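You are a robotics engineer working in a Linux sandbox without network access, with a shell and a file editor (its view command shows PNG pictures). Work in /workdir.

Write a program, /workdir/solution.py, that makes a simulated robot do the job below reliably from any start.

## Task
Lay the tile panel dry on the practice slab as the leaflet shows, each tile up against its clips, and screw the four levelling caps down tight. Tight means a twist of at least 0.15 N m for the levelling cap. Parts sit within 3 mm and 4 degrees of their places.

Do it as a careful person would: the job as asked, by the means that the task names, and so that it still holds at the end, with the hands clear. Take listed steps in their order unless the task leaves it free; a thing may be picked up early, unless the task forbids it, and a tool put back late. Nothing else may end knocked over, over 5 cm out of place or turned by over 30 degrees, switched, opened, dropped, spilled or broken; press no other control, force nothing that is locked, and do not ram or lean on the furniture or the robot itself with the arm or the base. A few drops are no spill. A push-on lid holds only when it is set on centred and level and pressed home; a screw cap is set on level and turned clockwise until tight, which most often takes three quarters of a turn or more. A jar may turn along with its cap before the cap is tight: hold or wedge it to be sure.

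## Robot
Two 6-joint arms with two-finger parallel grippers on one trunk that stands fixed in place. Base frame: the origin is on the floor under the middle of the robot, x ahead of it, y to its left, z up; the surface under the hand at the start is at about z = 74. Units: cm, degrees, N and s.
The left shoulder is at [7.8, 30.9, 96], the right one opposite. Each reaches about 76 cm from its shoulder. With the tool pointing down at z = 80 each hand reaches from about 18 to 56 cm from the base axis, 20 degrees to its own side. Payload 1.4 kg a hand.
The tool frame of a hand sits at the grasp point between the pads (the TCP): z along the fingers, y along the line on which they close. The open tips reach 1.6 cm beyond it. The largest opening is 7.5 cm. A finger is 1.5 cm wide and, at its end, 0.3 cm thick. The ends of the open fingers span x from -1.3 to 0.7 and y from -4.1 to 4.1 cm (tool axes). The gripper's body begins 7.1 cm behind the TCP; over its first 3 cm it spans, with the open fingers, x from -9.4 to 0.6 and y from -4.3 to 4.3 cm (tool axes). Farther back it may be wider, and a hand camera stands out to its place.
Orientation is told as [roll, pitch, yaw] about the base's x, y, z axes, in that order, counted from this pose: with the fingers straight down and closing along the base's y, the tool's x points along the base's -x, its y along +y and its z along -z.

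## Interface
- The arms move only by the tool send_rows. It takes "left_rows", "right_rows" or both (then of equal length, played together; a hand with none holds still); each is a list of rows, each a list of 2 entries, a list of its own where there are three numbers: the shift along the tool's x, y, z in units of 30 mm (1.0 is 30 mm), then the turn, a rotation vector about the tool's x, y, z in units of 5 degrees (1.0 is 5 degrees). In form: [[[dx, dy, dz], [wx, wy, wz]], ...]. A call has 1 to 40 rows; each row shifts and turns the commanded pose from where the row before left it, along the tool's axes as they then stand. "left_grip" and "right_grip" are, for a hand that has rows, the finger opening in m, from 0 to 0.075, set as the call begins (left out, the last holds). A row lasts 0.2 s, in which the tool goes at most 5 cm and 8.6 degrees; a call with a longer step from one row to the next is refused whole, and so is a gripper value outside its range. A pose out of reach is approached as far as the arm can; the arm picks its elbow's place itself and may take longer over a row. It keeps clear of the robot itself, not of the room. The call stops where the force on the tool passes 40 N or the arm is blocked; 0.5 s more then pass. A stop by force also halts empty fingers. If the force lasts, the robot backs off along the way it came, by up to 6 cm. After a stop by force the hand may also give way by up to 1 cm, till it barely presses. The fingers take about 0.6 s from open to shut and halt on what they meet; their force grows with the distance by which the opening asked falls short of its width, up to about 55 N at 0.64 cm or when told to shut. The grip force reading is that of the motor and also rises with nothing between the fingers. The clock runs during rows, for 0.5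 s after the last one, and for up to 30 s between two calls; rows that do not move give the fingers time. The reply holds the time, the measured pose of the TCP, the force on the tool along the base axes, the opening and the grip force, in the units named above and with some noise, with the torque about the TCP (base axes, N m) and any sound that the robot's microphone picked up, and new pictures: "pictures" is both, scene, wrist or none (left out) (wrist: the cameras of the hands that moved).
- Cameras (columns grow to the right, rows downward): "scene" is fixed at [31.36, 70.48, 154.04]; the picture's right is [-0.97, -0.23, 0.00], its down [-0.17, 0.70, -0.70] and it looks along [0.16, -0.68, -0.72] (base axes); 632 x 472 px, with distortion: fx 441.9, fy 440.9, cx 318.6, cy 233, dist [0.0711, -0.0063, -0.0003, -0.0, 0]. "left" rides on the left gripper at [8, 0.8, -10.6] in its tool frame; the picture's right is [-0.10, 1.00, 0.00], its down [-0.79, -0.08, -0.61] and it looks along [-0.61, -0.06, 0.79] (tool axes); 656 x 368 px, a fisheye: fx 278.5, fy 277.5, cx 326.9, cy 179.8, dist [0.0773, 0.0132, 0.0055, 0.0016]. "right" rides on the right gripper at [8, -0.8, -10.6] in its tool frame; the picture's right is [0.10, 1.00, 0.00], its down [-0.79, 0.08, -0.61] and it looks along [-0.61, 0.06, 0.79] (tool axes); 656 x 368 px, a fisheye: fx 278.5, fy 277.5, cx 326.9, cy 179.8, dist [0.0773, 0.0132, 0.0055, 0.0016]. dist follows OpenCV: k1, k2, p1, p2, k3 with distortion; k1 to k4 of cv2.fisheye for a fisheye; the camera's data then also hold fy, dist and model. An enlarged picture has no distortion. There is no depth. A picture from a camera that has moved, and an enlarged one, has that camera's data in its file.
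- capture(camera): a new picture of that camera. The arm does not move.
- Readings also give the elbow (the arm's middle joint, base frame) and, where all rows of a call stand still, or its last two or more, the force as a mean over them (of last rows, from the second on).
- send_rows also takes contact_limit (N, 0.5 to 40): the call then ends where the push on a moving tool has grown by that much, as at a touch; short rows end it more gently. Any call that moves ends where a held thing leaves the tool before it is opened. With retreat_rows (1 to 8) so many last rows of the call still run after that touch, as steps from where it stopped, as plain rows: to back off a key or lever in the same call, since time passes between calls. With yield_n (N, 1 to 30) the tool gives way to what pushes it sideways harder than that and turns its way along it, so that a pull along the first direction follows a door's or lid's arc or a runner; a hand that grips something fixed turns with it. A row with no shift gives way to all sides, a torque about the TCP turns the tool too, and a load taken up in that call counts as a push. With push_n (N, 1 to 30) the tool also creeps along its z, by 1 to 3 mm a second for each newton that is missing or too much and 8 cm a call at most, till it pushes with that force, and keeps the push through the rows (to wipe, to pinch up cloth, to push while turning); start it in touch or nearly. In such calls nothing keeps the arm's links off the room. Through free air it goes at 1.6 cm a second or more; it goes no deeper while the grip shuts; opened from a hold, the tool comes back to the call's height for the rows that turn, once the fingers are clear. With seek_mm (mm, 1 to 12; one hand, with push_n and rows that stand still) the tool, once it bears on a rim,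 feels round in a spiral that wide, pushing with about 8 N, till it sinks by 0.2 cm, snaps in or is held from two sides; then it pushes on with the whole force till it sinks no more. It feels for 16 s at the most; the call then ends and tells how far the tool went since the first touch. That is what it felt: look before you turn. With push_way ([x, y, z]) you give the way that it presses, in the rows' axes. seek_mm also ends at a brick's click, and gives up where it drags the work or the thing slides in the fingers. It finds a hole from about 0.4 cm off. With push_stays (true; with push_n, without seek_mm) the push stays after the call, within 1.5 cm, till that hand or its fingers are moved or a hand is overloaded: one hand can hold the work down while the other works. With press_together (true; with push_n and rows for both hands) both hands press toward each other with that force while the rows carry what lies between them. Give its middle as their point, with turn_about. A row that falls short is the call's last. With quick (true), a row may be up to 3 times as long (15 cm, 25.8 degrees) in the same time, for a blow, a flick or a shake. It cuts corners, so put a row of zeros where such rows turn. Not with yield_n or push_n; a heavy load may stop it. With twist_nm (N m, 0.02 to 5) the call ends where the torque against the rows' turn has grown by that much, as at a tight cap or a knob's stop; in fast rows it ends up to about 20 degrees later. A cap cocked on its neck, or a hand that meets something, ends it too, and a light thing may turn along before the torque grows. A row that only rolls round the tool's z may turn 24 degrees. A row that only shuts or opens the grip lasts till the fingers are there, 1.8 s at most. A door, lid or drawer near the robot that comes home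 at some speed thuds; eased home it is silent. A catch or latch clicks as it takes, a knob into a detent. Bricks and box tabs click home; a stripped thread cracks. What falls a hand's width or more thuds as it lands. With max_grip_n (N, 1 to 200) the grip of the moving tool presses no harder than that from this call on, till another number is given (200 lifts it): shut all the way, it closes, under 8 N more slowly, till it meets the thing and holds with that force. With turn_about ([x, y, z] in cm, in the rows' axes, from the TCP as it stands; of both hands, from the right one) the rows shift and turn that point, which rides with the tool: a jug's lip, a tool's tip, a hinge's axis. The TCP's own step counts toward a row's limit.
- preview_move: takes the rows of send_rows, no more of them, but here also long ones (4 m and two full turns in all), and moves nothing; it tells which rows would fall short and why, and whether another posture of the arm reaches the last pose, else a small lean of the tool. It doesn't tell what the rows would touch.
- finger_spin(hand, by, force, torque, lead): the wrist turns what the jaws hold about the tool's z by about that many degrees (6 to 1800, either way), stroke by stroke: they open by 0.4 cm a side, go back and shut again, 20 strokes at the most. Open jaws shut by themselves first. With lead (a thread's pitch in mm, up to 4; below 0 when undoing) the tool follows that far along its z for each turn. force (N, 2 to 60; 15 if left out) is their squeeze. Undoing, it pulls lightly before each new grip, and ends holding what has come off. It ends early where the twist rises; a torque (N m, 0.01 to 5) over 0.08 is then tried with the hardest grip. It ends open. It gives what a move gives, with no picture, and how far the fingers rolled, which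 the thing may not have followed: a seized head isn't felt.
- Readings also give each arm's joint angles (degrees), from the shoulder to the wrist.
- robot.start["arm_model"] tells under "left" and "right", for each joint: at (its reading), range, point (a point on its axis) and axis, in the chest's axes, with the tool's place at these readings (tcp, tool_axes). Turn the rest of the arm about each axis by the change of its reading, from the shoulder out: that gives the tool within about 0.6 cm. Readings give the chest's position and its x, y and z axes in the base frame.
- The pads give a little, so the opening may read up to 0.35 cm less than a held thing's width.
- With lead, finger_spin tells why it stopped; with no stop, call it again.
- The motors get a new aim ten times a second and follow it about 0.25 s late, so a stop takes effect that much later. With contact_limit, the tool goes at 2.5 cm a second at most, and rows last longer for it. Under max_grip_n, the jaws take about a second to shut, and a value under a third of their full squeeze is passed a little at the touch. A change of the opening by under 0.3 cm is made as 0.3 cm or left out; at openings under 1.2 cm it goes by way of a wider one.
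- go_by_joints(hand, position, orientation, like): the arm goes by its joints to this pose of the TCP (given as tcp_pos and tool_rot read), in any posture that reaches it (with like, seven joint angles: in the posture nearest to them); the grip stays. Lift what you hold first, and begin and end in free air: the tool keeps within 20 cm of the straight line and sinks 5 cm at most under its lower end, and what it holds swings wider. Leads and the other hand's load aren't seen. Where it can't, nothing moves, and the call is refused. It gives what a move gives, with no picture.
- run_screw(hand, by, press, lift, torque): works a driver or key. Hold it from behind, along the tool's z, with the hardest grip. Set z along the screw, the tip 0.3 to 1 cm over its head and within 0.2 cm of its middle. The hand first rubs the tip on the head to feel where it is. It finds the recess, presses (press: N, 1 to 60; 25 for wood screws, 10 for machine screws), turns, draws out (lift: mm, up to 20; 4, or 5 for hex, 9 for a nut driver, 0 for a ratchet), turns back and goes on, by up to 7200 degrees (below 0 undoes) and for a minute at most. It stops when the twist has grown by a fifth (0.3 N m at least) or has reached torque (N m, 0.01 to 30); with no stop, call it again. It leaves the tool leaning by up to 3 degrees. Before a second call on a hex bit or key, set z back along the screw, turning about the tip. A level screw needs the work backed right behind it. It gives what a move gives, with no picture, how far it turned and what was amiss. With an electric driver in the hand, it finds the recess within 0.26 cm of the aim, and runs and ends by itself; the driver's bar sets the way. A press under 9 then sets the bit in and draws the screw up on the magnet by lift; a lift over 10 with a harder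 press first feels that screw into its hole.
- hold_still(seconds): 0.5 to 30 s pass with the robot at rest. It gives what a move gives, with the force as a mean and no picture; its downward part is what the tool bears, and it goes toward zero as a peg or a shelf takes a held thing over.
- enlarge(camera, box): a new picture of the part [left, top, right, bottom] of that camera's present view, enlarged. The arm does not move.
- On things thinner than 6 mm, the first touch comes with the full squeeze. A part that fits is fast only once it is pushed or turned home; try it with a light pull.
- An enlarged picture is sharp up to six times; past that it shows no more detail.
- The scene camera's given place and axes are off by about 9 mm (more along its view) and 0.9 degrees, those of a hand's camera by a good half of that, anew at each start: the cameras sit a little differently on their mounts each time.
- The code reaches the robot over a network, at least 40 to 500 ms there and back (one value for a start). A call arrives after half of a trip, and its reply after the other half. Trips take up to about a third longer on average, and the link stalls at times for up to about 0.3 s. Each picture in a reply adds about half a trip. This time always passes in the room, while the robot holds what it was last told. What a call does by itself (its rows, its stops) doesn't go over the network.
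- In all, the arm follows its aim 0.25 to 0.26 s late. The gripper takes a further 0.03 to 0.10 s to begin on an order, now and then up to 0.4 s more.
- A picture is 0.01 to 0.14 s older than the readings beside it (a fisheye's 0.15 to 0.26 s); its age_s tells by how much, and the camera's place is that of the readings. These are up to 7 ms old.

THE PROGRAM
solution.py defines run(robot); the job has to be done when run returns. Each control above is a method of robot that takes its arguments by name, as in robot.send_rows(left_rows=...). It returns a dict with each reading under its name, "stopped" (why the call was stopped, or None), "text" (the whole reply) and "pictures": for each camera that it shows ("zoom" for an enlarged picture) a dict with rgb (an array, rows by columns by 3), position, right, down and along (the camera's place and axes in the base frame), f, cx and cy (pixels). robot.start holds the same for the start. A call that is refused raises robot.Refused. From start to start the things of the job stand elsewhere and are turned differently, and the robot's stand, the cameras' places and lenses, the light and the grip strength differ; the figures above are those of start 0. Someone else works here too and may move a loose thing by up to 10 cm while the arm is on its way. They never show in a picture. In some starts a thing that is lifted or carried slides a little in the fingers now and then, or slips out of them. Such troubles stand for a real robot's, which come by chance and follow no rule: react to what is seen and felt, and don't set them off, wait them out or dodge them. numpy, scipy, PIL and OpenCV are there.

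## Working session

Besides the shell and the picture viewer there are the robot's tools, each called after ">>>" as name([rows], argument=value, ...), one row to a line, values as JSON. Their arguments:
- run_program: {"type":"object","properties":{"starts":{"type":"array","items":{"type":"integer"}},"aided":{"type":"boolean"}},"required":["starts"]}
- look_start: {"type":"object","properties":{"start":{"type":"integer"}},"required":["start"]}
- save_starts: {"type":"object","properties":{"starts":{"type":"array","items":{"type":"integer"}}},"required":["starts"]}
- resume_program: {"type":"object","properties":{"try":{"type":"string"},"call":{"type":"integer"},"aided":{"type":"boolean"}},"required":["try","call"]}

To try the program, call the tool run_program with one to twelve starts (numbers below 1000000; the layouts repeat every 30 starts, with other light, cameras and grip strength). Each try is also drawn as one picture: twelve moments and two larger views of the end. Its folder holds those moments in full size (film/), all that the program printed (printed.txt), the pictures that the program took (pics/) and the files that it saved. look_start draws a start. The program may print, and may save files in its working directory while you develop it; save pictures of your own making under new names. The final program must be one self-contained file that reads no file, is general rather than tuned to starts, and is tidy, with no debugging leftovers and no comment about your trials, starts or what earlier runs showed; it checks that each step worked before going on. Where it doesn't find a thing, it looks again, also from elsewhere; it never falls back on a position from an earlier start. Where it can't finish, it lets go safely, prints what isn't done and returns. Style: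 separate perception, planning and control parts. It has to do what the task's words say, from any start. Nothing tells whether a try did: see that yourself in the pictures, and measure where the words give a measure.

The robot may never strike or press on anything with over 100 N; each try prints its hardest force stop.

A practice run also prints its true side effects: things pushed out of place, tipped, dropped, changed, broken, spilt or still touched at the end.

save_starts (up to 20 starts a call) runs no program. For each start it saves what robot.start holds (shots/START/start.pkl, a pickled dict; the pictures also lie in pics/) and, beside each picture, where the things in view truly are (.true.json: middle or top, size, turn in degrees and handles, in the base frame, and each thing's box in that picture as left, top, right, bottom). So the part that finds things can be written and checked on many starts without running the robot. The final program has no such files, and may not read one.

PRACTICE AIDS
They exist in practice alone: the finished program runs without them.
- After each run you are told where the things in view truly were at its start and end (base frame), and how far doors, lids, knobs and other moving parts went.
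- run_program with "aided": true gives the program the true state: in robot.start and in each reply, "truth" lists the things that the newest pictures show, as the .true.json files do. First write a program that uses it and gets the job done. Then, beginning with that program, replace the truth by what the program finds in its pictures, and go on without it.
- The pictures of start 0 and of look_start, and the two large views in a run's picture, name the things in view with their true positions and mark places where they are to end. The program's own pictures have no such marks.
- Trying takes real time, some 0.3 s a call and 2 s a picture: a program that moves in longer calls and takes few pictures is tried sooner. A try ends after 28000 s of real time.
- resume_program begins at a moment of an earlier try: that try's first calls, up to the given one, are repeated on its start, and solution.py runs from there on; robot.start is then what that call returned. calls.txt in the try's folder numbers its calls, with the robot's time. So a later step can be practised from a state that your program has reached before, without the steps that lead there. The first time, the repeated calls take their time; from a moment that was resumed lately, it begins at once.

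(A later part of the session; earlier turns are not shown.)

```bash
cd /workdir/dev; cat src/30_vision.py src/40_arm_model.py
```

```text
# =============================================================================
# Perception: pictures, and fitting the edges of a known shape to them
# =============================================================================

def colour_space(colours):
    red, green, blue = np.moveaxis(np.maximum(colours, 0) + 0.04, -1, 0)
    return np.stack([np.log(red / green), np.log(blue / green), np.log((red + green + blue) / 3)], -1)


def likeness(kind, colours):
    """From 0 to 1, how well the colours suit a kind of thing."""
    features = colour_space(colours)
    apart = np.min([(((features - np.float32(middle)) / np.float32(widths)) ** 2).sum(axis=-1)
                    for middle, widths in kind.colours], axis=0)
    return 1 / (1 + (apart / 6) ** 2)


class View:
    """One picture with its lens; its colours are given against the slab's grey."""

    def __init__(self, picture, grey):
        self.image = cv2.GaussianBlur(np.float32(picture["rgb"] / grey), (0, 0), 0.6)
        self.size = np.array(self.image.shape[1::-1])
        self.focal = np.array([picture["f"], picture.get("fy", picture["f"])])
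        self.centre = np.array([picture["cx"], picture["cy"]])
        self.bend = np.asarray(picture["dist"], float) if picture.get("model") == "fisheye" else None

    def project(self, points):
        """Pixels of points given in the camera's frame."""
        if self.bend is None:
            return points[..., :2] / np.maximum(points[..., 2:], 1e-3) * self.focal + self.centre
        aside = np.hypot(points[..., 0], points[..., 1])
        angle = np.arctan2(aside, points[..., 2])
        bent = angle * np.polyval([*self.bend[::-1], 1.0], angle * angle)
        return points[..., :2] * (bent / np.maximum(aside, 1e-9))[..., None] * self.focal + self.centre

    def rays(self, pixels):
        """Directions, in the camera's frame, in which the pixels look."""
        flat = (np.asarray(pixels, float) - self.centre) / self.focal
        if self.bend is None:
            return unit(np.concatenate([flat, np.ones_like(flat[..., :1])], -1))
        bent = angle = np.linalg.norm(flat, axis=-1, keepdims=True)
        for _ in range(8):
            angle = (angle + bent / np.polyval([*self.bend[::-1], 1.0], angle * angle)) / 2
        return np.concatenate([unit(flat) * np.sin(angle), np.cos(angle)], -1)

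    def shows(self, points, border=4):
        pixels = self.project(points)
        inside = ((pixels > border) & (pixels < self.size - 1 - border)).all(axis=-1)
        return inside & (unit(points)[..., 2] > 0.42)

    def colours(self, pixels):
        """Colours at a grid of pixels."""
        return cv2.remap(self.image, np.float32(pixels), None, cv2.INTER_LINEAR,
                         borderMode=cv2.BORDER_REPLICATE)


@dataclass
class Look:
    """The pictures taken from one place: a wide one first, then enlarged ones."""
    views: list
    eye: np.ndarray
    tool: np.ndarray
    opening: float
    anchored: bool = False

    def in_camera(self, points):
        return apply(inverse(self.eye), points)

    def behind_hand(self, points, margin):
        to_tool = inverse(self.tool)
        hand = hand_shape(round(self.opening, 1))
        return hand.hides(apply(to_tool, self.eye[:3, 3]), apply(to_tool, points), margin)

    def hidden(self, points, others):
        """Which points lie behind the hand or the other parts, or too close to them to tell."""
        result = self.behind_hand(points, 0.12)
        eye = self.eye[:3, 3]
        sight = unit(points - eye)
        for part in others:
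            shape, to_part = part.kind.shape, inverse(part.pose)
            centre = apply(part.pose, shape.centre) - eye
            near = centre @ centre - (sight @ centre) ** 2 < (shape.radius + 0.3) ** 2
            if near.any():
                result[near] |= shape.hides(apply(to_part, eye), apply(to_part, points[near]), 0.1)
        return result

    def sees(self, points):
        return self.views[0].shows(self.in_camera(points)) & ~self.behind_hand(points, 0.2)


def visible_edges(shape, placed, look, others):
    """The edge points of a shape that the camera should see, and which of them are its outline.

    Also gives the share of the outline that nothing else hides."""
    eye = apply(inverse(placed), look.eye[:3, 3])
    sight = unit(eye - shape.points)
    one, other = (sight * shape.one).sum(axis=1), (sight * shape.other).sum(axis=1)
    outline = ((one > 0) != (other > 0)) & ~shape.marked | (shape.owner < 0)
    crease = (np.minimum(one, other) > 0.15) & (((shape.one * shape.other).sum(axis=1) < 0.6) | shape.marked)
    index = np.flatnonzero(outline | crease)
    for i, solid in enumerate(shape.solids if len(shape.solids) > 1 else ()):
        foreign = shape.owner[index] != i
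        index = index[~(foreign & solid.crossed(eye, shape.points[index], 0.01))]
        beyond = shape.points[index] - 2 * shape.radius * sight[index]
        outline[index] &= ~((shape.owner[index] != i) & solid.crossed(eye, beyond))
    whole = max(1, outline[index].sum())
    if others is not None:
        index = index[~look.hidden(apply(placed, shape.points[index]), others)]
    return index, outline[index], whole


class Trace:
    """The edge points of a placed shape in one view, and what the picture holds across them.

    slope tells how many pixels each point moves outward for a twist of the shape; strength tells,
    for each point and each of the offsets, how much it looks like the shape's edge there.
    """

    def __init__(self, kind, placed, look, view, visible, reach):
        shape, (index, outline, _) = kind.shape, visible
        to_camera = inverse(look.eye) @ placed
        shown = view.shows(apply(to_camera, shape.points[index]))
        self.index, self.outline = index[shown], outline[shown]
        self.count = len(self.index)
        if self.count == 0:
            return
        points = apply(placed, shape.points[self.index])
        seen = look.in_camera(points)
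        self.pixels = view.project(seen)
        flow = np.stack([view.project(seen + 1e-3 * axis) - self.pixels for axis in look.eye[:3, :3]], -1) / 1e-3
        along = unit(np.einsum("nij,nj->ni", flow, shape.along[self.index] @ placed[:3, :3].T))
        across = np.stack([-along[:, 1], along[:, 0]], 1)
        gain = np.einsum("ni,nij->nj", across, flow)
        outward = (shape.one + shape.other)[self.index] @ placed[:3, :3].T
        sign = np.where((gain * outward).sum(axis=1) < 0, -1.0, 1.0)[:, None]
        self.across, self.gain = across * sign, gain * sign
        self.slope = np.concatenate([self.gain, np.radians(np.cross(points - placed[:3, 3], self.gain))], 1)
        self.step = 0.5 if reach <= 4 else 1.0
        self._read(kind, view, along, reach)

    def _read(self, kind, view, along, reach):
        near, far = round(1 / self.step), round(2 / self.step)
        count = math.ceil(reach / self.step) + far
        offsets = np.arange(-count, count + 1) * self.step
        line = self.pixels[:, None] + self.across[:, None] * offsets[:, None]
        profile = sum(view.colours(line + k * along[:, None]) for k in (-1, 0, 1)) / 3
        self.offsets = offsets[far:-far]
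        inner, outer = profile[:, far - near:-far - near], profile[:, far + near:near - far]
        self.contrast = np.linalg.norm(inner - outer, axis=-1)
        relative = self.contrast / (np.linalg.norm(inner + outer, axis=-1) / 2 + 0.25)
        alike = likeness(kind, profile)
        inside, outside = alike[:, :-2 * far], alike[:, 2 * far:]
        if kind.sort == "slab":
            plausible = inside * ((inner - outer).sum(axis=-1) > 0)
        else:
            plausible = np.where(self.outline[:, None], (0.15 + 0.85 * inside) * (1 - 0.7 * outside),
                                 0.5 * np.minimum(inside, outside))
        self.strength = plausible * relative ** 2 / (relative ** 2 + 0.07 ** 2)

    def matches(self, expected, tolerance):
        """For each point the offset and the strength of the best edge near where it is expected."""
        before, at, after = self.contrast[:, :-2], self.contrast[:, 1:-1], self.contrast[:, 2:]
        strength = self.strength[:, 1:-1] * (at >= before) * (at > after)
        nearness = np.exp(-0.5 * ((self.offsets[1:-1] - expected[:, None]) / tolerance) ** 2)
        best = np.arange(self.count), np.argmax(strength * nearness * np.sqrt(at), axis=1)
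        bend = np.minimum(before[best] - 2 * at[best] + after[best], -1e-6)
        between = np.clip(0.5 * (before[best] - after[best]) / bend, -0.5, 0.5)
        return self.offsets[1:-1][best[1]] + between * self.step, strength[best]


@dataclass
class Fit:
    """agreement: the share of the visible outline that the picture bears out;
    seen: the share of the whole outline that is visible."""
    pose: np.ndarray
    spread: np.ndarray
    agreement: float
    seen: float

    def holds(self, agreement=0.6, seen=0.25):
        return self.agreement >= agreement and self.seen >= seen


def search_twist(trace, spread, offset, information, doubt):
    """The twist that brings most edge points onto edges.

    Twists are drawn from the spread; the best of them are pulled in on ever sharper edges."""
    rows = np.arange(0, trace.count, 1 + trace.count // 160)
    slope = trace.slope[rows]
    twists = np.random.default_rng(0).standard_normal((1200, 6)) @ np.linalg.cholesky(spread).T
    twists[0] = 0

    def read(table):
        cells = np.rint((twists @ slope.T - trace.offsets[0]) / trace.step).astype(int) + 1
        return np.pad(table, ((0, 0), (1, 1)))[np.arange(len(rows)), cells.clip(0, table.shape[1] + 1)]

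    def ranked(support):
        penalty = 0.003 * (((twists + offset) @ information) * (twists + offset)).sum(axis=1)
        return twists[np.argsort(penalty - read(support).mean(axis=1))]

    for blur, kept in zip(np.geomspace(max(doubt / 3, 1.2), 0.8, 4), (40, 24, 12, 6)):
        apart = trace.offsets[:, None] - trace.offsets
        bell = np.exp(-0.5 * (apart / blur) ** 2) * trace.step
        mass = trace.strength[rows] @ bell
        pull = trace.strength[rows] @ (bell * apart) / (mass + 1e-3)
        support = np.tanh(mass / 2)
        twists = ranked(support)[:kept]
        for _ in range(3):
            weighted = slope.T * read(support)[:, None] / (4 * blur ** 2)
            push = np.einsum("kin,kn->ki", weighted, read(pull)) * 1.4 - (twists + offset) @ information
            twists = twists + np.linalg.solve(weighted @ slope + information, push[..., None])[..., 0]
    return ranked(support)[0]


def refine_twist(kind, traces, offset, information, tolerance):
    """The twist that fits the nearest edges best, with its spread and the share of edges that bear it out.

    Blur and rounded edges make an outline look a little wider or narrower; that is fitted too."""
    outline = np.concatenate([trace.outline for trace in traces])
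    pixels_per_cm = np.concatenate([np.linalg.norm(trace.gain, axis=1) for trace in traces])
    slope = np.c_[np.concatenate([trace.slope for trace in traces]), outline * np.hypot(0.3, 0.012 * pixels_per_cm)]
    noise = np.hypot(0.35, 0.015 * pixels_per_cm)
    found = [trace.matches(np.zeros(trace.count), tolerance * 1.5) for trace in traces]
    offsets, strength = (np.concatenate(column) for column in zip(*found))
    prior, usual = linalg.block_diag(information, 1.0), np.r_[-offset, kind.growth / 0.33]
    twist = np.r_[np.zeros(6), usual[6]]
    for _ in range(5):
        misfit = (offsets - slope @ twist) / (noise * tolerance)
        weights = strength / (1 + misfit ** 2) ** 2 / noise ** 2 / 3
        total = prior + slope.T @ (slope * weights[:, None])
        twist = np.linalg.solve(total, slope.T @ (weights * offsets) + prior @ usual)
    support = (np.abs(offsets - slope @ twist) < 2.2 * noise) & (strength > 0.12)
    weights = np.where(outline, 1.0, min(0.3, 0.2 * outline.sum() / max(1, (~outline).sum())))
    return twist[:6], np.linalg.inv(total)[:6, :6], float(support @ weights / max(weights.sum(), 1))


def fit_shape(kind, guess, spread, look, others=()):
    """Fits a kind's shape to the pictures, from a guess at its pose with that spread.

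    others are the parts that may hide it; with None, not even the hand can."""
    information = np.linalg.inv(spread)
    placed, wide = guess, look.views[0]
    for scale in (1.0, 0.35):
        visible = visible_edges(kind.shape, placed, look, others)
        trace = Trace(kind, placed, look, wide, visible, 1)
        if trace.count < 8:
            return Fit(guess, spread, 0.0, 0.0)
        doubt = scale * np.sqrt(np.einsum("ni,ij,nj->n", trace.slope, spread, trace.slope).mean())
        if doubt > 0.8:
            trace = Trace(kind, placed, look, wide, visible, min(3 * doubt + 2, 40))
            placed = moved(placed, search_twist(trace, spread * scale ** 2, twist_between(guess, placed),
                                                information, doubt))
    stages = [([wide], 3.0), ([wide], 1.8)] + [(look.views, 3.0)] * (len(look.views) > 1) + [(look.views, 1.5)]
    for views, tolerance in stages:
        visible = visible_edges(kind.shape, placed, look, others)
        traces = [Trace(kind, placed, look, view, visible, min(4, 2 * tolerance)) for view in views]
        if traces[0].count < 8:
            return Fit(guess, spread, 0.0, 0.0)
        traces = [trace for trace in traces if trace.count]
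        twist, narrowed, agreement = refine_twist(kind, traces, twist_between(guess, placed), information, tolerance)
        placed = moved(placed, twist)
    return Fit(placed, narrowed, agreement, traces[0].outline.sum() / visible[2])


# =============================================================================
# Perception: where an arm really is, learnt from its pictures of the slab and of its own fingers
# =============================================================================

UPPER_ARM, FOREARM, ELBOW_BEND = 26.4, math.hypot(6.0, 24.5), math.degrees(math.atan2(6.0, 24.5))
SHOULDER_OFFSET, WRIST_LINK, TOOL_OFFSET = 2.0, 7.4, np.array([4.4, 0.0, 16.63])
LOWEST_JOINTS = np.array([-148.0, -88.0, 31.0, -88.0, 2.0, -118.0])
HIGHEST_JOINTS = np.array([173.0, 118.0, 175.0, 88.0, 178.0, 118.0])


class Linkage:
    """An arm's joints as its motors tell them, in the robot's base frame."""

    def __init__(self, side, chest):
        self.side = side
        self.shoulder = np.asarray(chest) + (6.0, 30.0 * side, 0.0)
        self.flange = np.array([[1, 0, 0], [0, 0, -side], [0, side, 0]], float)

    def chain(self, joints):
        """The points of shoulder, elbow, forearm's end and wrist, and the tool's pose."""
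        swing = turn(UP * -self.side * joints[0])
        pitches = np.radians(np.cumsum(joints[1:4]) - (0, ELBOW_BEND, 0))
        links = np.stack([np.sin(pitches), np.zeros(3), np.cos(pitches)], 1) * [[UPPER_ARM], [FOREARM], [WRIST_LINK]]
        points = self.shoulder + np.cumsum(np.vstack([X_AXIS * SHOULDER_OFFSET, links]), axis=0) @ swing.T
        rotation = (swing @ turn(Y_AXIS * sum(joints[1:4])) @ turn(X_AXIS * -self.side * joints[4])
                    @ turn(Y_AXIS * joints[5]) @ self.flange)
        return points, pose(points[3] + rotation @ TOOL_OFFSET, rotation)

    def tool(self, joints):
        return self.chain(joints)[1]

    def joints(self, tools):
        """The joint angles for poses of the tool. Beyond reach the elbow's angle runs out of range."""
        x, y, z = np.moveaxis(tools[..., :3, 3] - tools[..., :3, :3] @ TOOL_OFFSET - self.shoulder, -1, 0)
        swing = np.arctan2(y, x)
        east, north, up = np.moveaxis(tools[..., :3, :3], (-2, -1), (0, 1))
        outward, sideways = east * np.cos(swing) + north * np.sin(swing), north * np.cos(swing) - east * np.sin(swing)
        roll = np.arccos(np.clip(-self.side * sideways[2], -1, 1))
        pitch = np.arctan2(outward[2], up[2]) % (2 * np.pi)
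        across = outward * np.cos(pitch) - up * np.sin(pitch)
        out = np.hypot(x, y) - SHOULDER_OFFSET - WRIST_LINK * np.sin(pitch)
        rise = z - WRIST_LINK * np.cos(pitch)
        cosine = (out * out + rise * rise - UPPER_ARM ** 2 - FOREARM ** 2) / (2 * UPPER_ARM * FOREARM)
        bend = np.arccos(np.clip(cosine, -1, 1))
        lift = np.arctan2(out, rise) - np.arctan2(FOREARM * np.sin(bend), UPPER_ARM + FOREARM * np.cos(bend))
        elbow = bend + math.radians(ELBOW_BEND)
        return np.degrees(np.stack([-self.side * swing, lift, elbow - 2 * np.maximum(0, cosine - 1), pitch - lift - elbow,
                                    roll, self.side * np.arctan2(across[1], across[0])], -1))

    def levers(self, joints):
        """The lever with which the hand's weight turns each joint."""
        points, tool = self.chain(joints)
        weight = points[3] + 7.0 * tool[:3, 2]
        swing = turn(UP * -self.side * joints[0])
        out = (weight - points[:3]) @ swing[:, 0]
        aside = self.side * (weight - points[3]) @ swing[:, 1]
        return np.array([0.0, out[0] - 40.0, out[1] - 25.0, out[2], aside, 0.0])


class Calibration:
    """A Kalman filter over the errors of one arm: where its readings put the tool in the work frame.

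    The state holds the joints' offsets, their play, their sag under the hand's weight, the shift
    and lean of the whole arm, the camera's seat on the hand, and a passing rest in the joints and
    in the tool's position that fades as the arm moves on.
    """

    OFFSET, PLAY, SAG, MOUNT, SEAT = (slice(i, i + 6) for i in range(0, 30, 6))
    REST, JOINT_REST, TOOL_REST = slice(30, 39), slice(30, 36), slice(36, 39)
    REST_SIGMAS = np.array([0.09, 0.02, 0.02, 0.08, 0.04, 0.05, 0.025, 0.025, 0.025])

    def __init__(self, linkage, camera_in_tool):
        self.linkage, self.camera_in_tool = linkage, camera_in_tool
        self.base = pose((0, 0, -SLAB_Z_IN_BASE))
        self.state = np.zeros(39)
        self.state[self.OFFSET] = (0, 0.8, -0.3, 0, 0, 0)
        self.state[self.PLAY] = (0.22, 0.06, 0.02, 0.05, 0.15, 0.13)
        self.state[self.SAG] = (0, 0.004, 0, 0.045, 0.02, 0)
        self.state[self.MOUNT] = (0, 0, -0.4, 0, -0.9, 0)
        self.spread = np.diag(np.concatenate([
            (2.6, 1.0, 1.0, 2.2, 2.0, 2.5), [0.04] * 6, (1e-4, 0.008, 0.008, 0.02, 0.03, 1e-4),
            (2.5, 2.5, 0.5, 0.3, 0.5, 1e-4), [0.6] * 3, [0.45] * 3, self.REST_SIGMAS]) ** 2)

    def _true_joints(self, joints, slack, state):
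        return (joints + state[self.OFFSET] + state[self.JOINT_REST] - state[self.PLAY] * slack
                + state[self.SAG] * self.linkage.levers(joints))

    def _mount(self, state):
        shoulder = pose(self.linkage.shoulder)
        return shifted(self.base @ moved(shoulder, state[self.MOUNT]) @ inverse(shoulder), state[self.TOOL_REST])

    def tool(self, joints, slack, state=None):
        """The tool's pose for these readings; slack tells, from -1 to 1, which way each joint trails."""
        state = self.state if state is None else state
        return self._mount(state) @ self.linkage.tool(self._true_joints(joints, slack, state))

    def camera(self, state=None):
        """The camera's pose in the tool frame."""
        return moved(self.camera_in_tool, (self.state if state is None else state)[self.SEAT])

    def rough_joints(self, tools):
        return self.linkage.joints(inverse(self._mount(self.state)) @ tools) - self.state[self.OFFSET]

    def joints(self, tool):
        """The readings at which the tool stands at this pose, with each joint amid its play."""
        rough = self.rough_joints(tool)
        return 2 * rough + self.state[self.OFFSET] - self._true_joints(rough, 0.0, self.state)

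    @property
    def play(self):
        return np.maximum(self.state[self.PLAY], 0.01)

    def travel(self, change):
        """Lets the passing rest fade after the joints have turned by that much."""
        fade = np.ones(39)
        fade[self.JOINT_REST] = np.exp(-0.05 - np.abs(change) / 1.5)
        fade[self.TOOL_REST] = math.exp(-0.02 - np.abs(change).max() / 20)
        self.state *= fade
        self.spread *= np.outer(fade, fade)
        self.spread[self.REST, self.REST] += np.diag((1 - fade[self.REST] ** 2) * self.REST_SIGMAS ** 2)

    def unsettle(self, factor):
        self.spread[self.REST, self.REST] += np.diag(self.REST_SIGMAS ** 2) * factor

    def learn(self, shows, measure, doubt):
        """Learns from a fit. shows(state) is the pose at which a thing should be seen;
        measure(pose, spread) fits it, or gives None; doubt is the spread of one picture alone."""
        slope, expected = derivative(shows, self.state), shows(self.state)
        spread = slope @ self.spread @ slope.T + doubt
        fit = measure(expected, spread)
        if fit is None:
            return None
        misfit = twist_between(expected, fit.pose)
        surprise = misfit @ np.linalg.solve(spread, misfit) / 20
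        if surprise > 1:
            self.unsettle(surprise)
            spread = slope @ self.spread @ slope.T + doubt * surprise
        gain = self.spread @ slope.T @ np.linalg.inv(spread)
        self.state = self.state + gain @ misfit
        self.state += gain @ (slope @ gain @ misfit - twist_between(expected, shows(self.state)))
        self.spread = self.spread - gain @ (spread - fit.spread) @ gain.T
        return fit
```

```bash
cd /workdir/dev; cat src/50_search.py src/55_scene.py
```

```text
# =============================================================================
# Perception: finding the slab and the parts in a picture
# =============================================================================

class TopView:
    """A picture redrawn as seen from above on a level plane; rows run along x, columns along y."""

    def __init__(self, look, low, high, z, cell):
        self.low, self.cell, self.z = np.asarray(low, float), cell, z
        xs, ys = (np.arange(a, b, cell) for a, b in zip(low, high))
        points = np.stack(np.meshgrid(xs, ys, [z], indexing="ij"), -1)[:, :, 0]
        self.colours = look.views[0].colours(look.views[0].project(look.in_camera(points)))
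        coarse = points[1::3, 1::3]
        seen = np.float32(look.sees(coarse.reshape(-1, 3)).reshape(coarse.shape[:2]))
        self.seen = cv2.resize(seen, points.shape[1::-1], interpolation=cv2.INTER_NEAREST)

    def mean(self, values, half, yaw, centre=(0.0, 0.0), hole=None):
        """At each cell the mean of the values over a turned oblong, and the share of it that is seen."""
        reach = math.ceil((math.hypot(*half) + math.hypot(*centre)) / self.cell)
        cells = np.stack(np.mgrid[-reach:reach + 1, -reach:reach + 1], -1) * self.cell
        local = np.abs(cells @ turn(UP * yaw)[:2, :2] - centre)
        kernel = np.float32((local <= half).all(axis=-1) & ((local > hole).any(axis=-1) if hole else True))
        kernel /= kernel.sum()
        share = cv2.filter2D(self.seen, -1, kernel, borderType=cv2.BORDER_CONSTANT)
        total = cv2.filter2D(np.float32(values) * self.seen, -1, kernel, borderType=cv2.BORDER_CONSTANT)
        return total / np.maximum(share, 0.02), share

    def peaks(self, scores, yaws, apart, least, count):
        """The best places, as flat poses, from one map of scores for each yaw."""
        best, turned = np.max(scores, axis=0), np.argmax(scores, axis=0)
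        tops = np.argwhere((best == ndimage.maximum_filter(best, round(apart / self.cell) * 2 + 1)) & (best > least))
        tops = sorted(map(tuple, tops), key=lambda cell: -best[cell])[:count]
        return [flat_pose((*(self.low + np.array(cell) * self.cell), self.z), yaws[turned[cell]]) for cell in tops]


def slab_guesses(look):
    """Where a bright, even oblong of the slab's size shows; the look is in the base's axes."""
    top = TopView(look, (15, -50), (85, 50), 0.0, 0.6)
    bright = np.log(top.colours[..., 2] + 0.1)
    yaws, scores = np.arange(-24, 25, 4), []
    inner, outer = np.array(SLAB_HALF) - 0.5, np.array(SLAB_HALF) + 2.0
    for yaw in yaws:
        inside, share = top.mean(bright, inner, yaw)
        scatter = np.sqrt(np.maximum(top.mean(bright ** 2, inner, yaw)[0] - inside ** 2, 0))
        around, _ = top.mean(bright, outer, yaw, hole=SLAB_HALF)
        scores.append((inside - around - scatter) * np.minimum(share / 0.6, 1))
    return top.peaks(scores, yaws, 3.0, 0.05, 3)


def slab_grey(picture, look, slab):
    """The colour of the slab's top in a picture."""
    across, along = np.meshgrid(np.linspace(-7, 7, 15), np.linspace(-13, 13, 27))
    points = apply(slab, np.stack([across.ravel(), along.ravel(), np.zeros(across.size)], 1))
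    pixels = look.views[0].project(look.in_camera(points[look.sees(points)])).round().astype(int)
    return np.median(picture["rgb"][pixels[:, 1], pixels[:, 0]], axis=0) if len(pixels) > 30 else None


class Eye:
    """A hand's camera with what has been learnt about it and its arm."""

    def __init__(self, linkage, picture, tool_as_read):
        axes = np.stack([picture["right"], picture["down"], picture["along"]], 1)
        camera = pose(picture["position"], Rotation.from_matrix(axes).as_matrix())
        self.calibration = Calibration(linkage, inverse(tool_as_read) @ camera)
        self.grey = np.full(3, 170.0)
        self.joints = self.slack = None

    def look(self, pictures, joints, slack, opening):
        self.joints, self.slack = joints, slack
        return self._update(Look([View(picture, self.grey) for picture in pictures], None, None, opening))

    def _update(self, look):
        look.tool = self.calibration.tool(self.joints, self.slack)
        look.eye = look.tool @ self.calibration.camera()
        return look

    def find_slab(self, picture, joints, slack, opening):
        """Searches the picture for the slab and, if it is there, makes it the work frame."""
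        calibration, fits = self.calibration, []
        look = self.look([picture], joints, slack, opening)
        for guess in slab_guesses(look):
            grey = slab_grey(picture, look, guess)
            if grey is not None:
                trial = Look([View(picture, grey)], look.eye, look.tool, opening)
                fit = fit_shape(SLAB, guess, spread_of(1.2, 3.0), trial)
                fits.append((fit_shape(SLAB, fit.pose, spread_of(0.4, 1.0), trial), grey))
        fits = [(fit, grey) for fit, grey in fits if fit.holds(0.7, 0.45)]
        if not fits:
            return False
        fit, self.grey = max(fits, key=lambda pair: pair[0].agreement * pair[0].seen)
        calibration.base = inverse(flat_pose((*fit.pose[:2, 3], 0.0), yaw_of(fit.pose))) @ calibration.base
        seen_at = inverse(look.eye) @ fit.pose
        look = self.look([picture], joints, slack, opening)
        return self.learn_from_slab(look, (), look.eye @ seen_at)

    def learn_from_slab(self, look, parts, found=None):
        """Corrects the calibration, and the look with it, by where the slab shows."""
        calibration = self.calibration

        def shows(state):
            return look.eye @ inverse(calibration.tool(self.joints, self.slack, state) @ calibration.camera(state))

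        def measure(guess, spread):
            if found is not None:
                guess, spread = found, spread_of(0.3, 1.0)
            fit = fit_shape(SLAB, guess, spread, look, parts)
            if fit.seen > 0.08 and fit.agreement < 0.85:
                wider = fit_shape(SLAB, guess, spread + spread_of(0.3, 0.5), look, parts)
                if wider.agreement > fit.agreement + 0.1:
                    fit = wider
            return fit if fit.holds(0.6, 0.08) else None

        doubt = spread_of(0.02, 0.04)
        fit = calibration.learn(shows, measure, doubt)
        self.last = fit  # DEV
        if fit is not None:
            look.eye = inverse(fit.pose) @ look.eye
            look.tool = look.eye @ inverse(calibration.camera())
        return fit is not None

    def learn_from_fingers(self, look):
        """Corrects the camera's seat by where the open fingers show."""
        def measure(guess, spread):
            fingers = open_fingers(look.opening)
            fits = [fit_shape(fingers, shifted(guess, look.eye[:3, 2] * depth), spread, look, None)
                    for depth in (0.0, -1.0, 1.0)]
            fit = max(fits, key=lambda fit: fit.agreement)
            return fit if fit.holds(0.85) else None

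        fit = self.calibration.learn(lambda state: look.eye @ inverse(self.calibration.camera(state)), measure,
                                     spread_of(0.01, 0.05))
        self.last = fit  # DEV
        self._update(look)
        return fit is not None


WORK_AREA = np.array([(-22.5, -58.0), (23.0, 56.0)])
FARTHEST_SIGHT = 48.0


def colour_match(part, look, others):
    """How well the colours suit the part where it should show, and the share of it that shows."""
    points, normals = part.kind.shape.skin
    points = apply(part.pose, points)
    facing = (unit(look.eye[:3, 3] - points) * (normals @ part.pose[:3, :3].T)).sum(axis=1)
    points, facing = points[facing > 0], facing[facing > 0]
    view, seen = look.views[0], look.in_camera(points)
    weights = facing * (view.shows(seen) & ~look.hidden(points, others))
    alike = likeness(part.kind, view.colours(view.project(seen)[None])[0])
    return float(alike @ weights / max(weights.sum(), 1e-6)), float(weights.sum() / facing.sum())


def sight_spread(look, point, across, along, turns):
    """A spread that is widest along the line of sight to a point."""
    sight = unit(point - look.eye[:3, 3])
    spread = spread_of(across, turns)
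    spread[:3, :3] += np.outer(sight, sight) * along ** 2
    return spread


def flat_guesses(kind, look):
    """Poses at which a tile or a trim may lie, from where its colour fills an oblong of its size."""
    half = kind.shape.corners.max(axis=0)
    low = np.maximum(WORK_AREA[0] - 5, look.eye[:2, 3] - 36)
    high = np.minimum(WORK_AREA[1], look.eye[:2, 3] + 36)
    top = TopView(look, low, high, BOARD_Z + min(half[2], 0.5 + half[:2].min() / 5), 0.3)
    alike, scores = likeness(kind, top.colours), []
    yaws = np.arange(0, 180, 9 if kind.sort == "tile" else 4)
    for yaw in yaws:
        inside, share = top.mean(alike, half[:2], yaw)
        around, _ = top.mean(alike, half[:2] + 1.2, yaw, hole=tuple(half[:2] + 0.5))
        scores.append((inside - 0.8 * around) * np.minimum(share / 0.6, 1))
    for guess in top.peaks(scores, yaws, 1.2, 0.25, 8):
        guess[2, 3] = BOARD_Z
        leans = (2, 2, 3), (9, 9, 4)
        yield [(guess, sight_spread(look, guess[:3, 3], 0.4, 0.8, turns)) for turns in leans]


@functools.cache
def attitudes(kind):
    """Rotations in which a clip or a cap may rest, with a penalty for the less common ones."""
    spins = np.arange(0, 180, 15) if kind is CLIP else [0]
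    leans = (0, 18, 34, 65, 90, 110) if kind is CLIP else (0, 18, 36, 65, 99, 180)
    rows = [(turn(UP * way) @ turn(X_AXIS * lean) @ turn(UP * spin), 0.04 * (lean > 0) + 0.03 * (lean > 40))
            for lean in leans for way in (range(0, 360, 20) if lean % 180 else [0]) for spin in spins]
    return columns(rows)


def blobs(kind, look, known):
    """The sight lines of each patch of a kind's colour that no known part explains."""
    view = look.views[0]
    pixels = np.argwhere(ndimage.binary_opening(likeness(kind, view.image) > 0.4))[:, ::-1]
    rays = view.rays(pixels) @ look.eye[:3, :3].T
    ranges = (BOARD_Z - look.eye[2, 3]) / np.minimum(rays[:, 2], -1e-3)
    points = look.eye[:3, 3] + rays * ranges[:, None]
    fresh = ((points[:, :2] > WORK_AREA[0]) & (points[:, :2] < WORK_AREA[1] + 3)).all(axis=1) & (ranges < FARTHEST_SIGHT)
    fresh[fresh] = ~look.hidden(points[fresh] + 3 * rays[fresh], known)
    mask = np.zeros(view.image.shape[:2], bool)
    mask[pixels[fresh, 1], pixels[fresh, 0]] = True
    labels = ndimage.label(mask)[0][pixels[:, 1], pixels[:, 0]]
    areas = np.bincount(labels, (ranges / view.focal[0]) ** 2)
    for label in np.flatnonzero((areas > 4) & (areas < 45)):
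        patch = rays[labels == label]
        if label and areas[label] < 19:
            yield patch
        if label and areas[label] > 15:
            along = (patch - patch.mean(axis=0)) @ np.linalg.svd(patch - patch.mean(axis=0), full_matrices=False)[2][0]
            yield from np.array_split(patch[np.argsort(along)], max(2, round(areas[label] / 12)))


def lump_guesses(kind, look, known):
    """Poses at which a clip or a cap may rest, from how well their outlines suit a patch of colour."""
    rotations, penalties = attitudes(kind)
    corners = (kind.shape.corners - kind.shape.centre) @ rotations.transpose(0, 2, 1)
    angles = np.radians(np.arange(0, 360, 15))
    circle = np.stack([np.cos(angles), np.sin(angles)], 1)
    for rays in blobs(kind, look, known):
        sight = unit(rays.mean(axis=0))
        plane = np.linalg.svd(sight[None])[2][1:]
        rough = (BOARD_Z + 1.0 - look.eye[2, 3]) / sight[2]
        patch = (rays @ plane.T / (rays @ sight)[:, None] @ circle.T).max(axis=0) + 0.3 / look.views[0].focal[0]
        outlines = (corners @ plane.T / (1 + corners @ sight / rough)[..., None] @ circle.T).max(axis=1)
        sizes = np.clip(outlines.mean(axis=1) / patch.mean(), rough - 2.5, rough + 2.5)
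        misfits = patch * sizes[:, None] - outlines
        shifts = misfits @ circle / (len(circle) / 2)
        costs = np.sqrt(((misfits - shifts @ circle.T) ** 2).mean(axis=1)) + penalties + 0.02 * np.abs(sizes - rough)
        upright, lying = np.flatnonzero(penalties == 0), np.flatnonzero(rotations[:, 2, 2] < 0.1)
        guesses = []
        for i in dict.fromkeys([*upright[np.argsort(costs[upright])[:2]], *np.argsort(costs)[:4], *lying[np.argsort(costs[lying])[:2]]]):
            centre = look.eye[:3, 3] + sight * sizes[i] + shifts[i] @ plane
            turns = (7, 7, 7) if penalties[i] else (2, 2, 7)
            guesses.append((pose(centre - rotations[i] @ kind.shape.centre, rotations[i]),
                            sight_spread(look, centre, 0.2, 0.8, turns)))
        yield guesses


def unrest(part):
    """A penalty for a pose in which a part can hardly be at rest."""
    skin = apply(part.pose, part.kind.shape.skin[0])
    lowest, leaning = apply(part.pose, part.kind.shape.corners)[:, 2].min(), lean_of(part.pose) > 8
    if SLAB.shape.distance(skin * (1, 1, 0)).min() <= 0:
        gap = max(-SLAB.shape.distance(skin).min(), lowest - 1.5, 0.0)
    else:
        levels = (TABLE_Z,) if 8 < lean_of(part.pose) < 50 else (TABLE_Z, BOARD_Z)
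        gap = min(abs(lowest - level) for level in levels)
    return 0.04 * leaning + 0.25 * max(0.0, gap - 0.3) ** 2


def settle(part):
    """Refines the pose of a part that seems to lie flat on a known level by taking it that it does."""
    axes = part.pose[:3, :3].T * np.sign(part.pose[2, :3])[:, None]
    lean = turn_between(axes[axes[:, 2].argmax()], UP)
    if norm(lean) > 5:
        return
    corners = apply(turned_about(part.pose, lean, part.centre), part.kind.shape.corners)
    drops = np.array([TABLE_Z, BOARD_Z] if np.any(np.abs(part.centre[:2]) > SLAB_HALF) else [0.0, TILE_THICKNESS]) - corners[:, 2].min()
    drop = drops[np.abs(drops).argmin()]
    spread = spread_at(part.spread, part.centre - part.pose[:3, 3])
    gain = spread[:, 2:5] @ np.linalg.inv(spread[2:5, 2:5] + np.diag([0.15 + max(0.0, abs(drop) - 0.5), 0.4, 0.4]) ** 2)
    twist = gain @ (drop, *lean[:2])
    part.pose = shifted(turned_about(part.pose, twist[3:], part.centre), twist[:3])


def overlap(one, other):
    return other.distance(apply(one.pose, one.kind.shape.skin[0])).min() < -0.45 or norm(one.centre - other.centre) < (
        0.8 if TRIM in (one.kind, other.kind) else 2.0)


class Scene:
    """The parts, as far as they have been seen."""

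    def __init__(self):
        self.parts = []

    def others(self, part):
        return [other for other in self.parts if other is not part]

    def lacking(self, credit=0.0):
        return [kind for kind, count in STOCK.items()
                if sum(part.kind is kind and part.credit >= credit for part in self.parts) < count]

    @staticmethod
    def judge(kind, guess, spread, look, others, least_shown=0.35):
        """Fits a part. Its credit tells how well edges and colours bear it out; None if too little shows."""
        fit = fit_shape(kind, guess, spread, look, others)
        part = Part(kind, fit.pose, fit.spread)
        colour, shown = colour_match(part, look, others)
        part.credit = fit.agreement * min(1.0, 0.3 + colour) if min(fit.seen, shown) > least_shown else None
        return part

    def search(self, kind, look):
        """Takes up the parts of a kind that show and are not known yet."""
        for guesses in lump_guesses(kind, look, self.parts) if kind in (CLIP, CAP) else flat_guesses(kind, look):
            if any(overlap(Part(kind, guesses[0][0]), part) for part in self.parts if part.kind is kind):
                continue
            trials = [self.judge(kind, guess, spread, look, self.parts, 0.55) for guess, spread in guesses]
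            best = max(trials, key=lambda part: (part.credit or 0) - unrest(part))
            rivals = [part for part in self.parts if overlap(best, part)]
            inside = ((best.centre[:2] > WORK_AREA[0]) & (best.centre[:2] < WORK_AREA[1])).all()
            if (inside and (best.credit or 0) - unrest(best) > (0.4 if kind in (CLIP, CAP) else 0.6)
                    and all(best.credit > part.credit and not part.placed for part in rivals)):
                self.parts = [part for part in self.parts if part not in rivals] + [best]
                settle(best)
        ranked = sorted((part for part in self.parts if part.kind is kind), key=lambda part: (not part.placed, -part.credit))
        self.parts = [part for part in self.parts if part not in ranked[STOCK[kind]:]]

    def recheck(self, part, look):
        """Measures a known part again. Gives whether it is there, or None if the look can't tell."""
        others = self.others(part)
        if norm(part.centre - look.eye[:3, 3]) > FARTHEST_SIGHT or colour_match(part, look, others)[1] < 0.4:
            return None
        trial = self.judge(part.kind, part.pose, part.spread + spread_of(0.12, 0.7), look, others)
        if trial.credit is None:
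            return None
        if trial.credit < 0.8:
            wider = self.judge(part.kind, part.pose, part.spread + spread_of(0.5, 5.0), look, others)
            trial = wider if (wider.credit or 0) > trial.credit + 0.08 else trial
        if trial.credit > 0.55:
            part.pose, part.spread, part.credit = trial.pose, trial.spread, (part.credit + trial.credit) / 2
            settle(part)
        return trial.credit > 0.55

    def update(self, look):
        """Measures the loose parts in view, forgets those that are gone and searches for what is lacking."""
        doubted = [part for part in self.parts if not part.placed and self.recheck(part, look) is False]
        self.parts = [part for part in self.parts if part not in doubted]
        for kind in self.lacking(0.78):
            self.search(kind, look)
        for part in doubted:
            others = self.parts
            if (part.kind in self.lacking() and colour_match(part, look, others)[0] > 0.45
                    and not any(overlap(part, other) for other in others)):
                self.parts.append(part)
```

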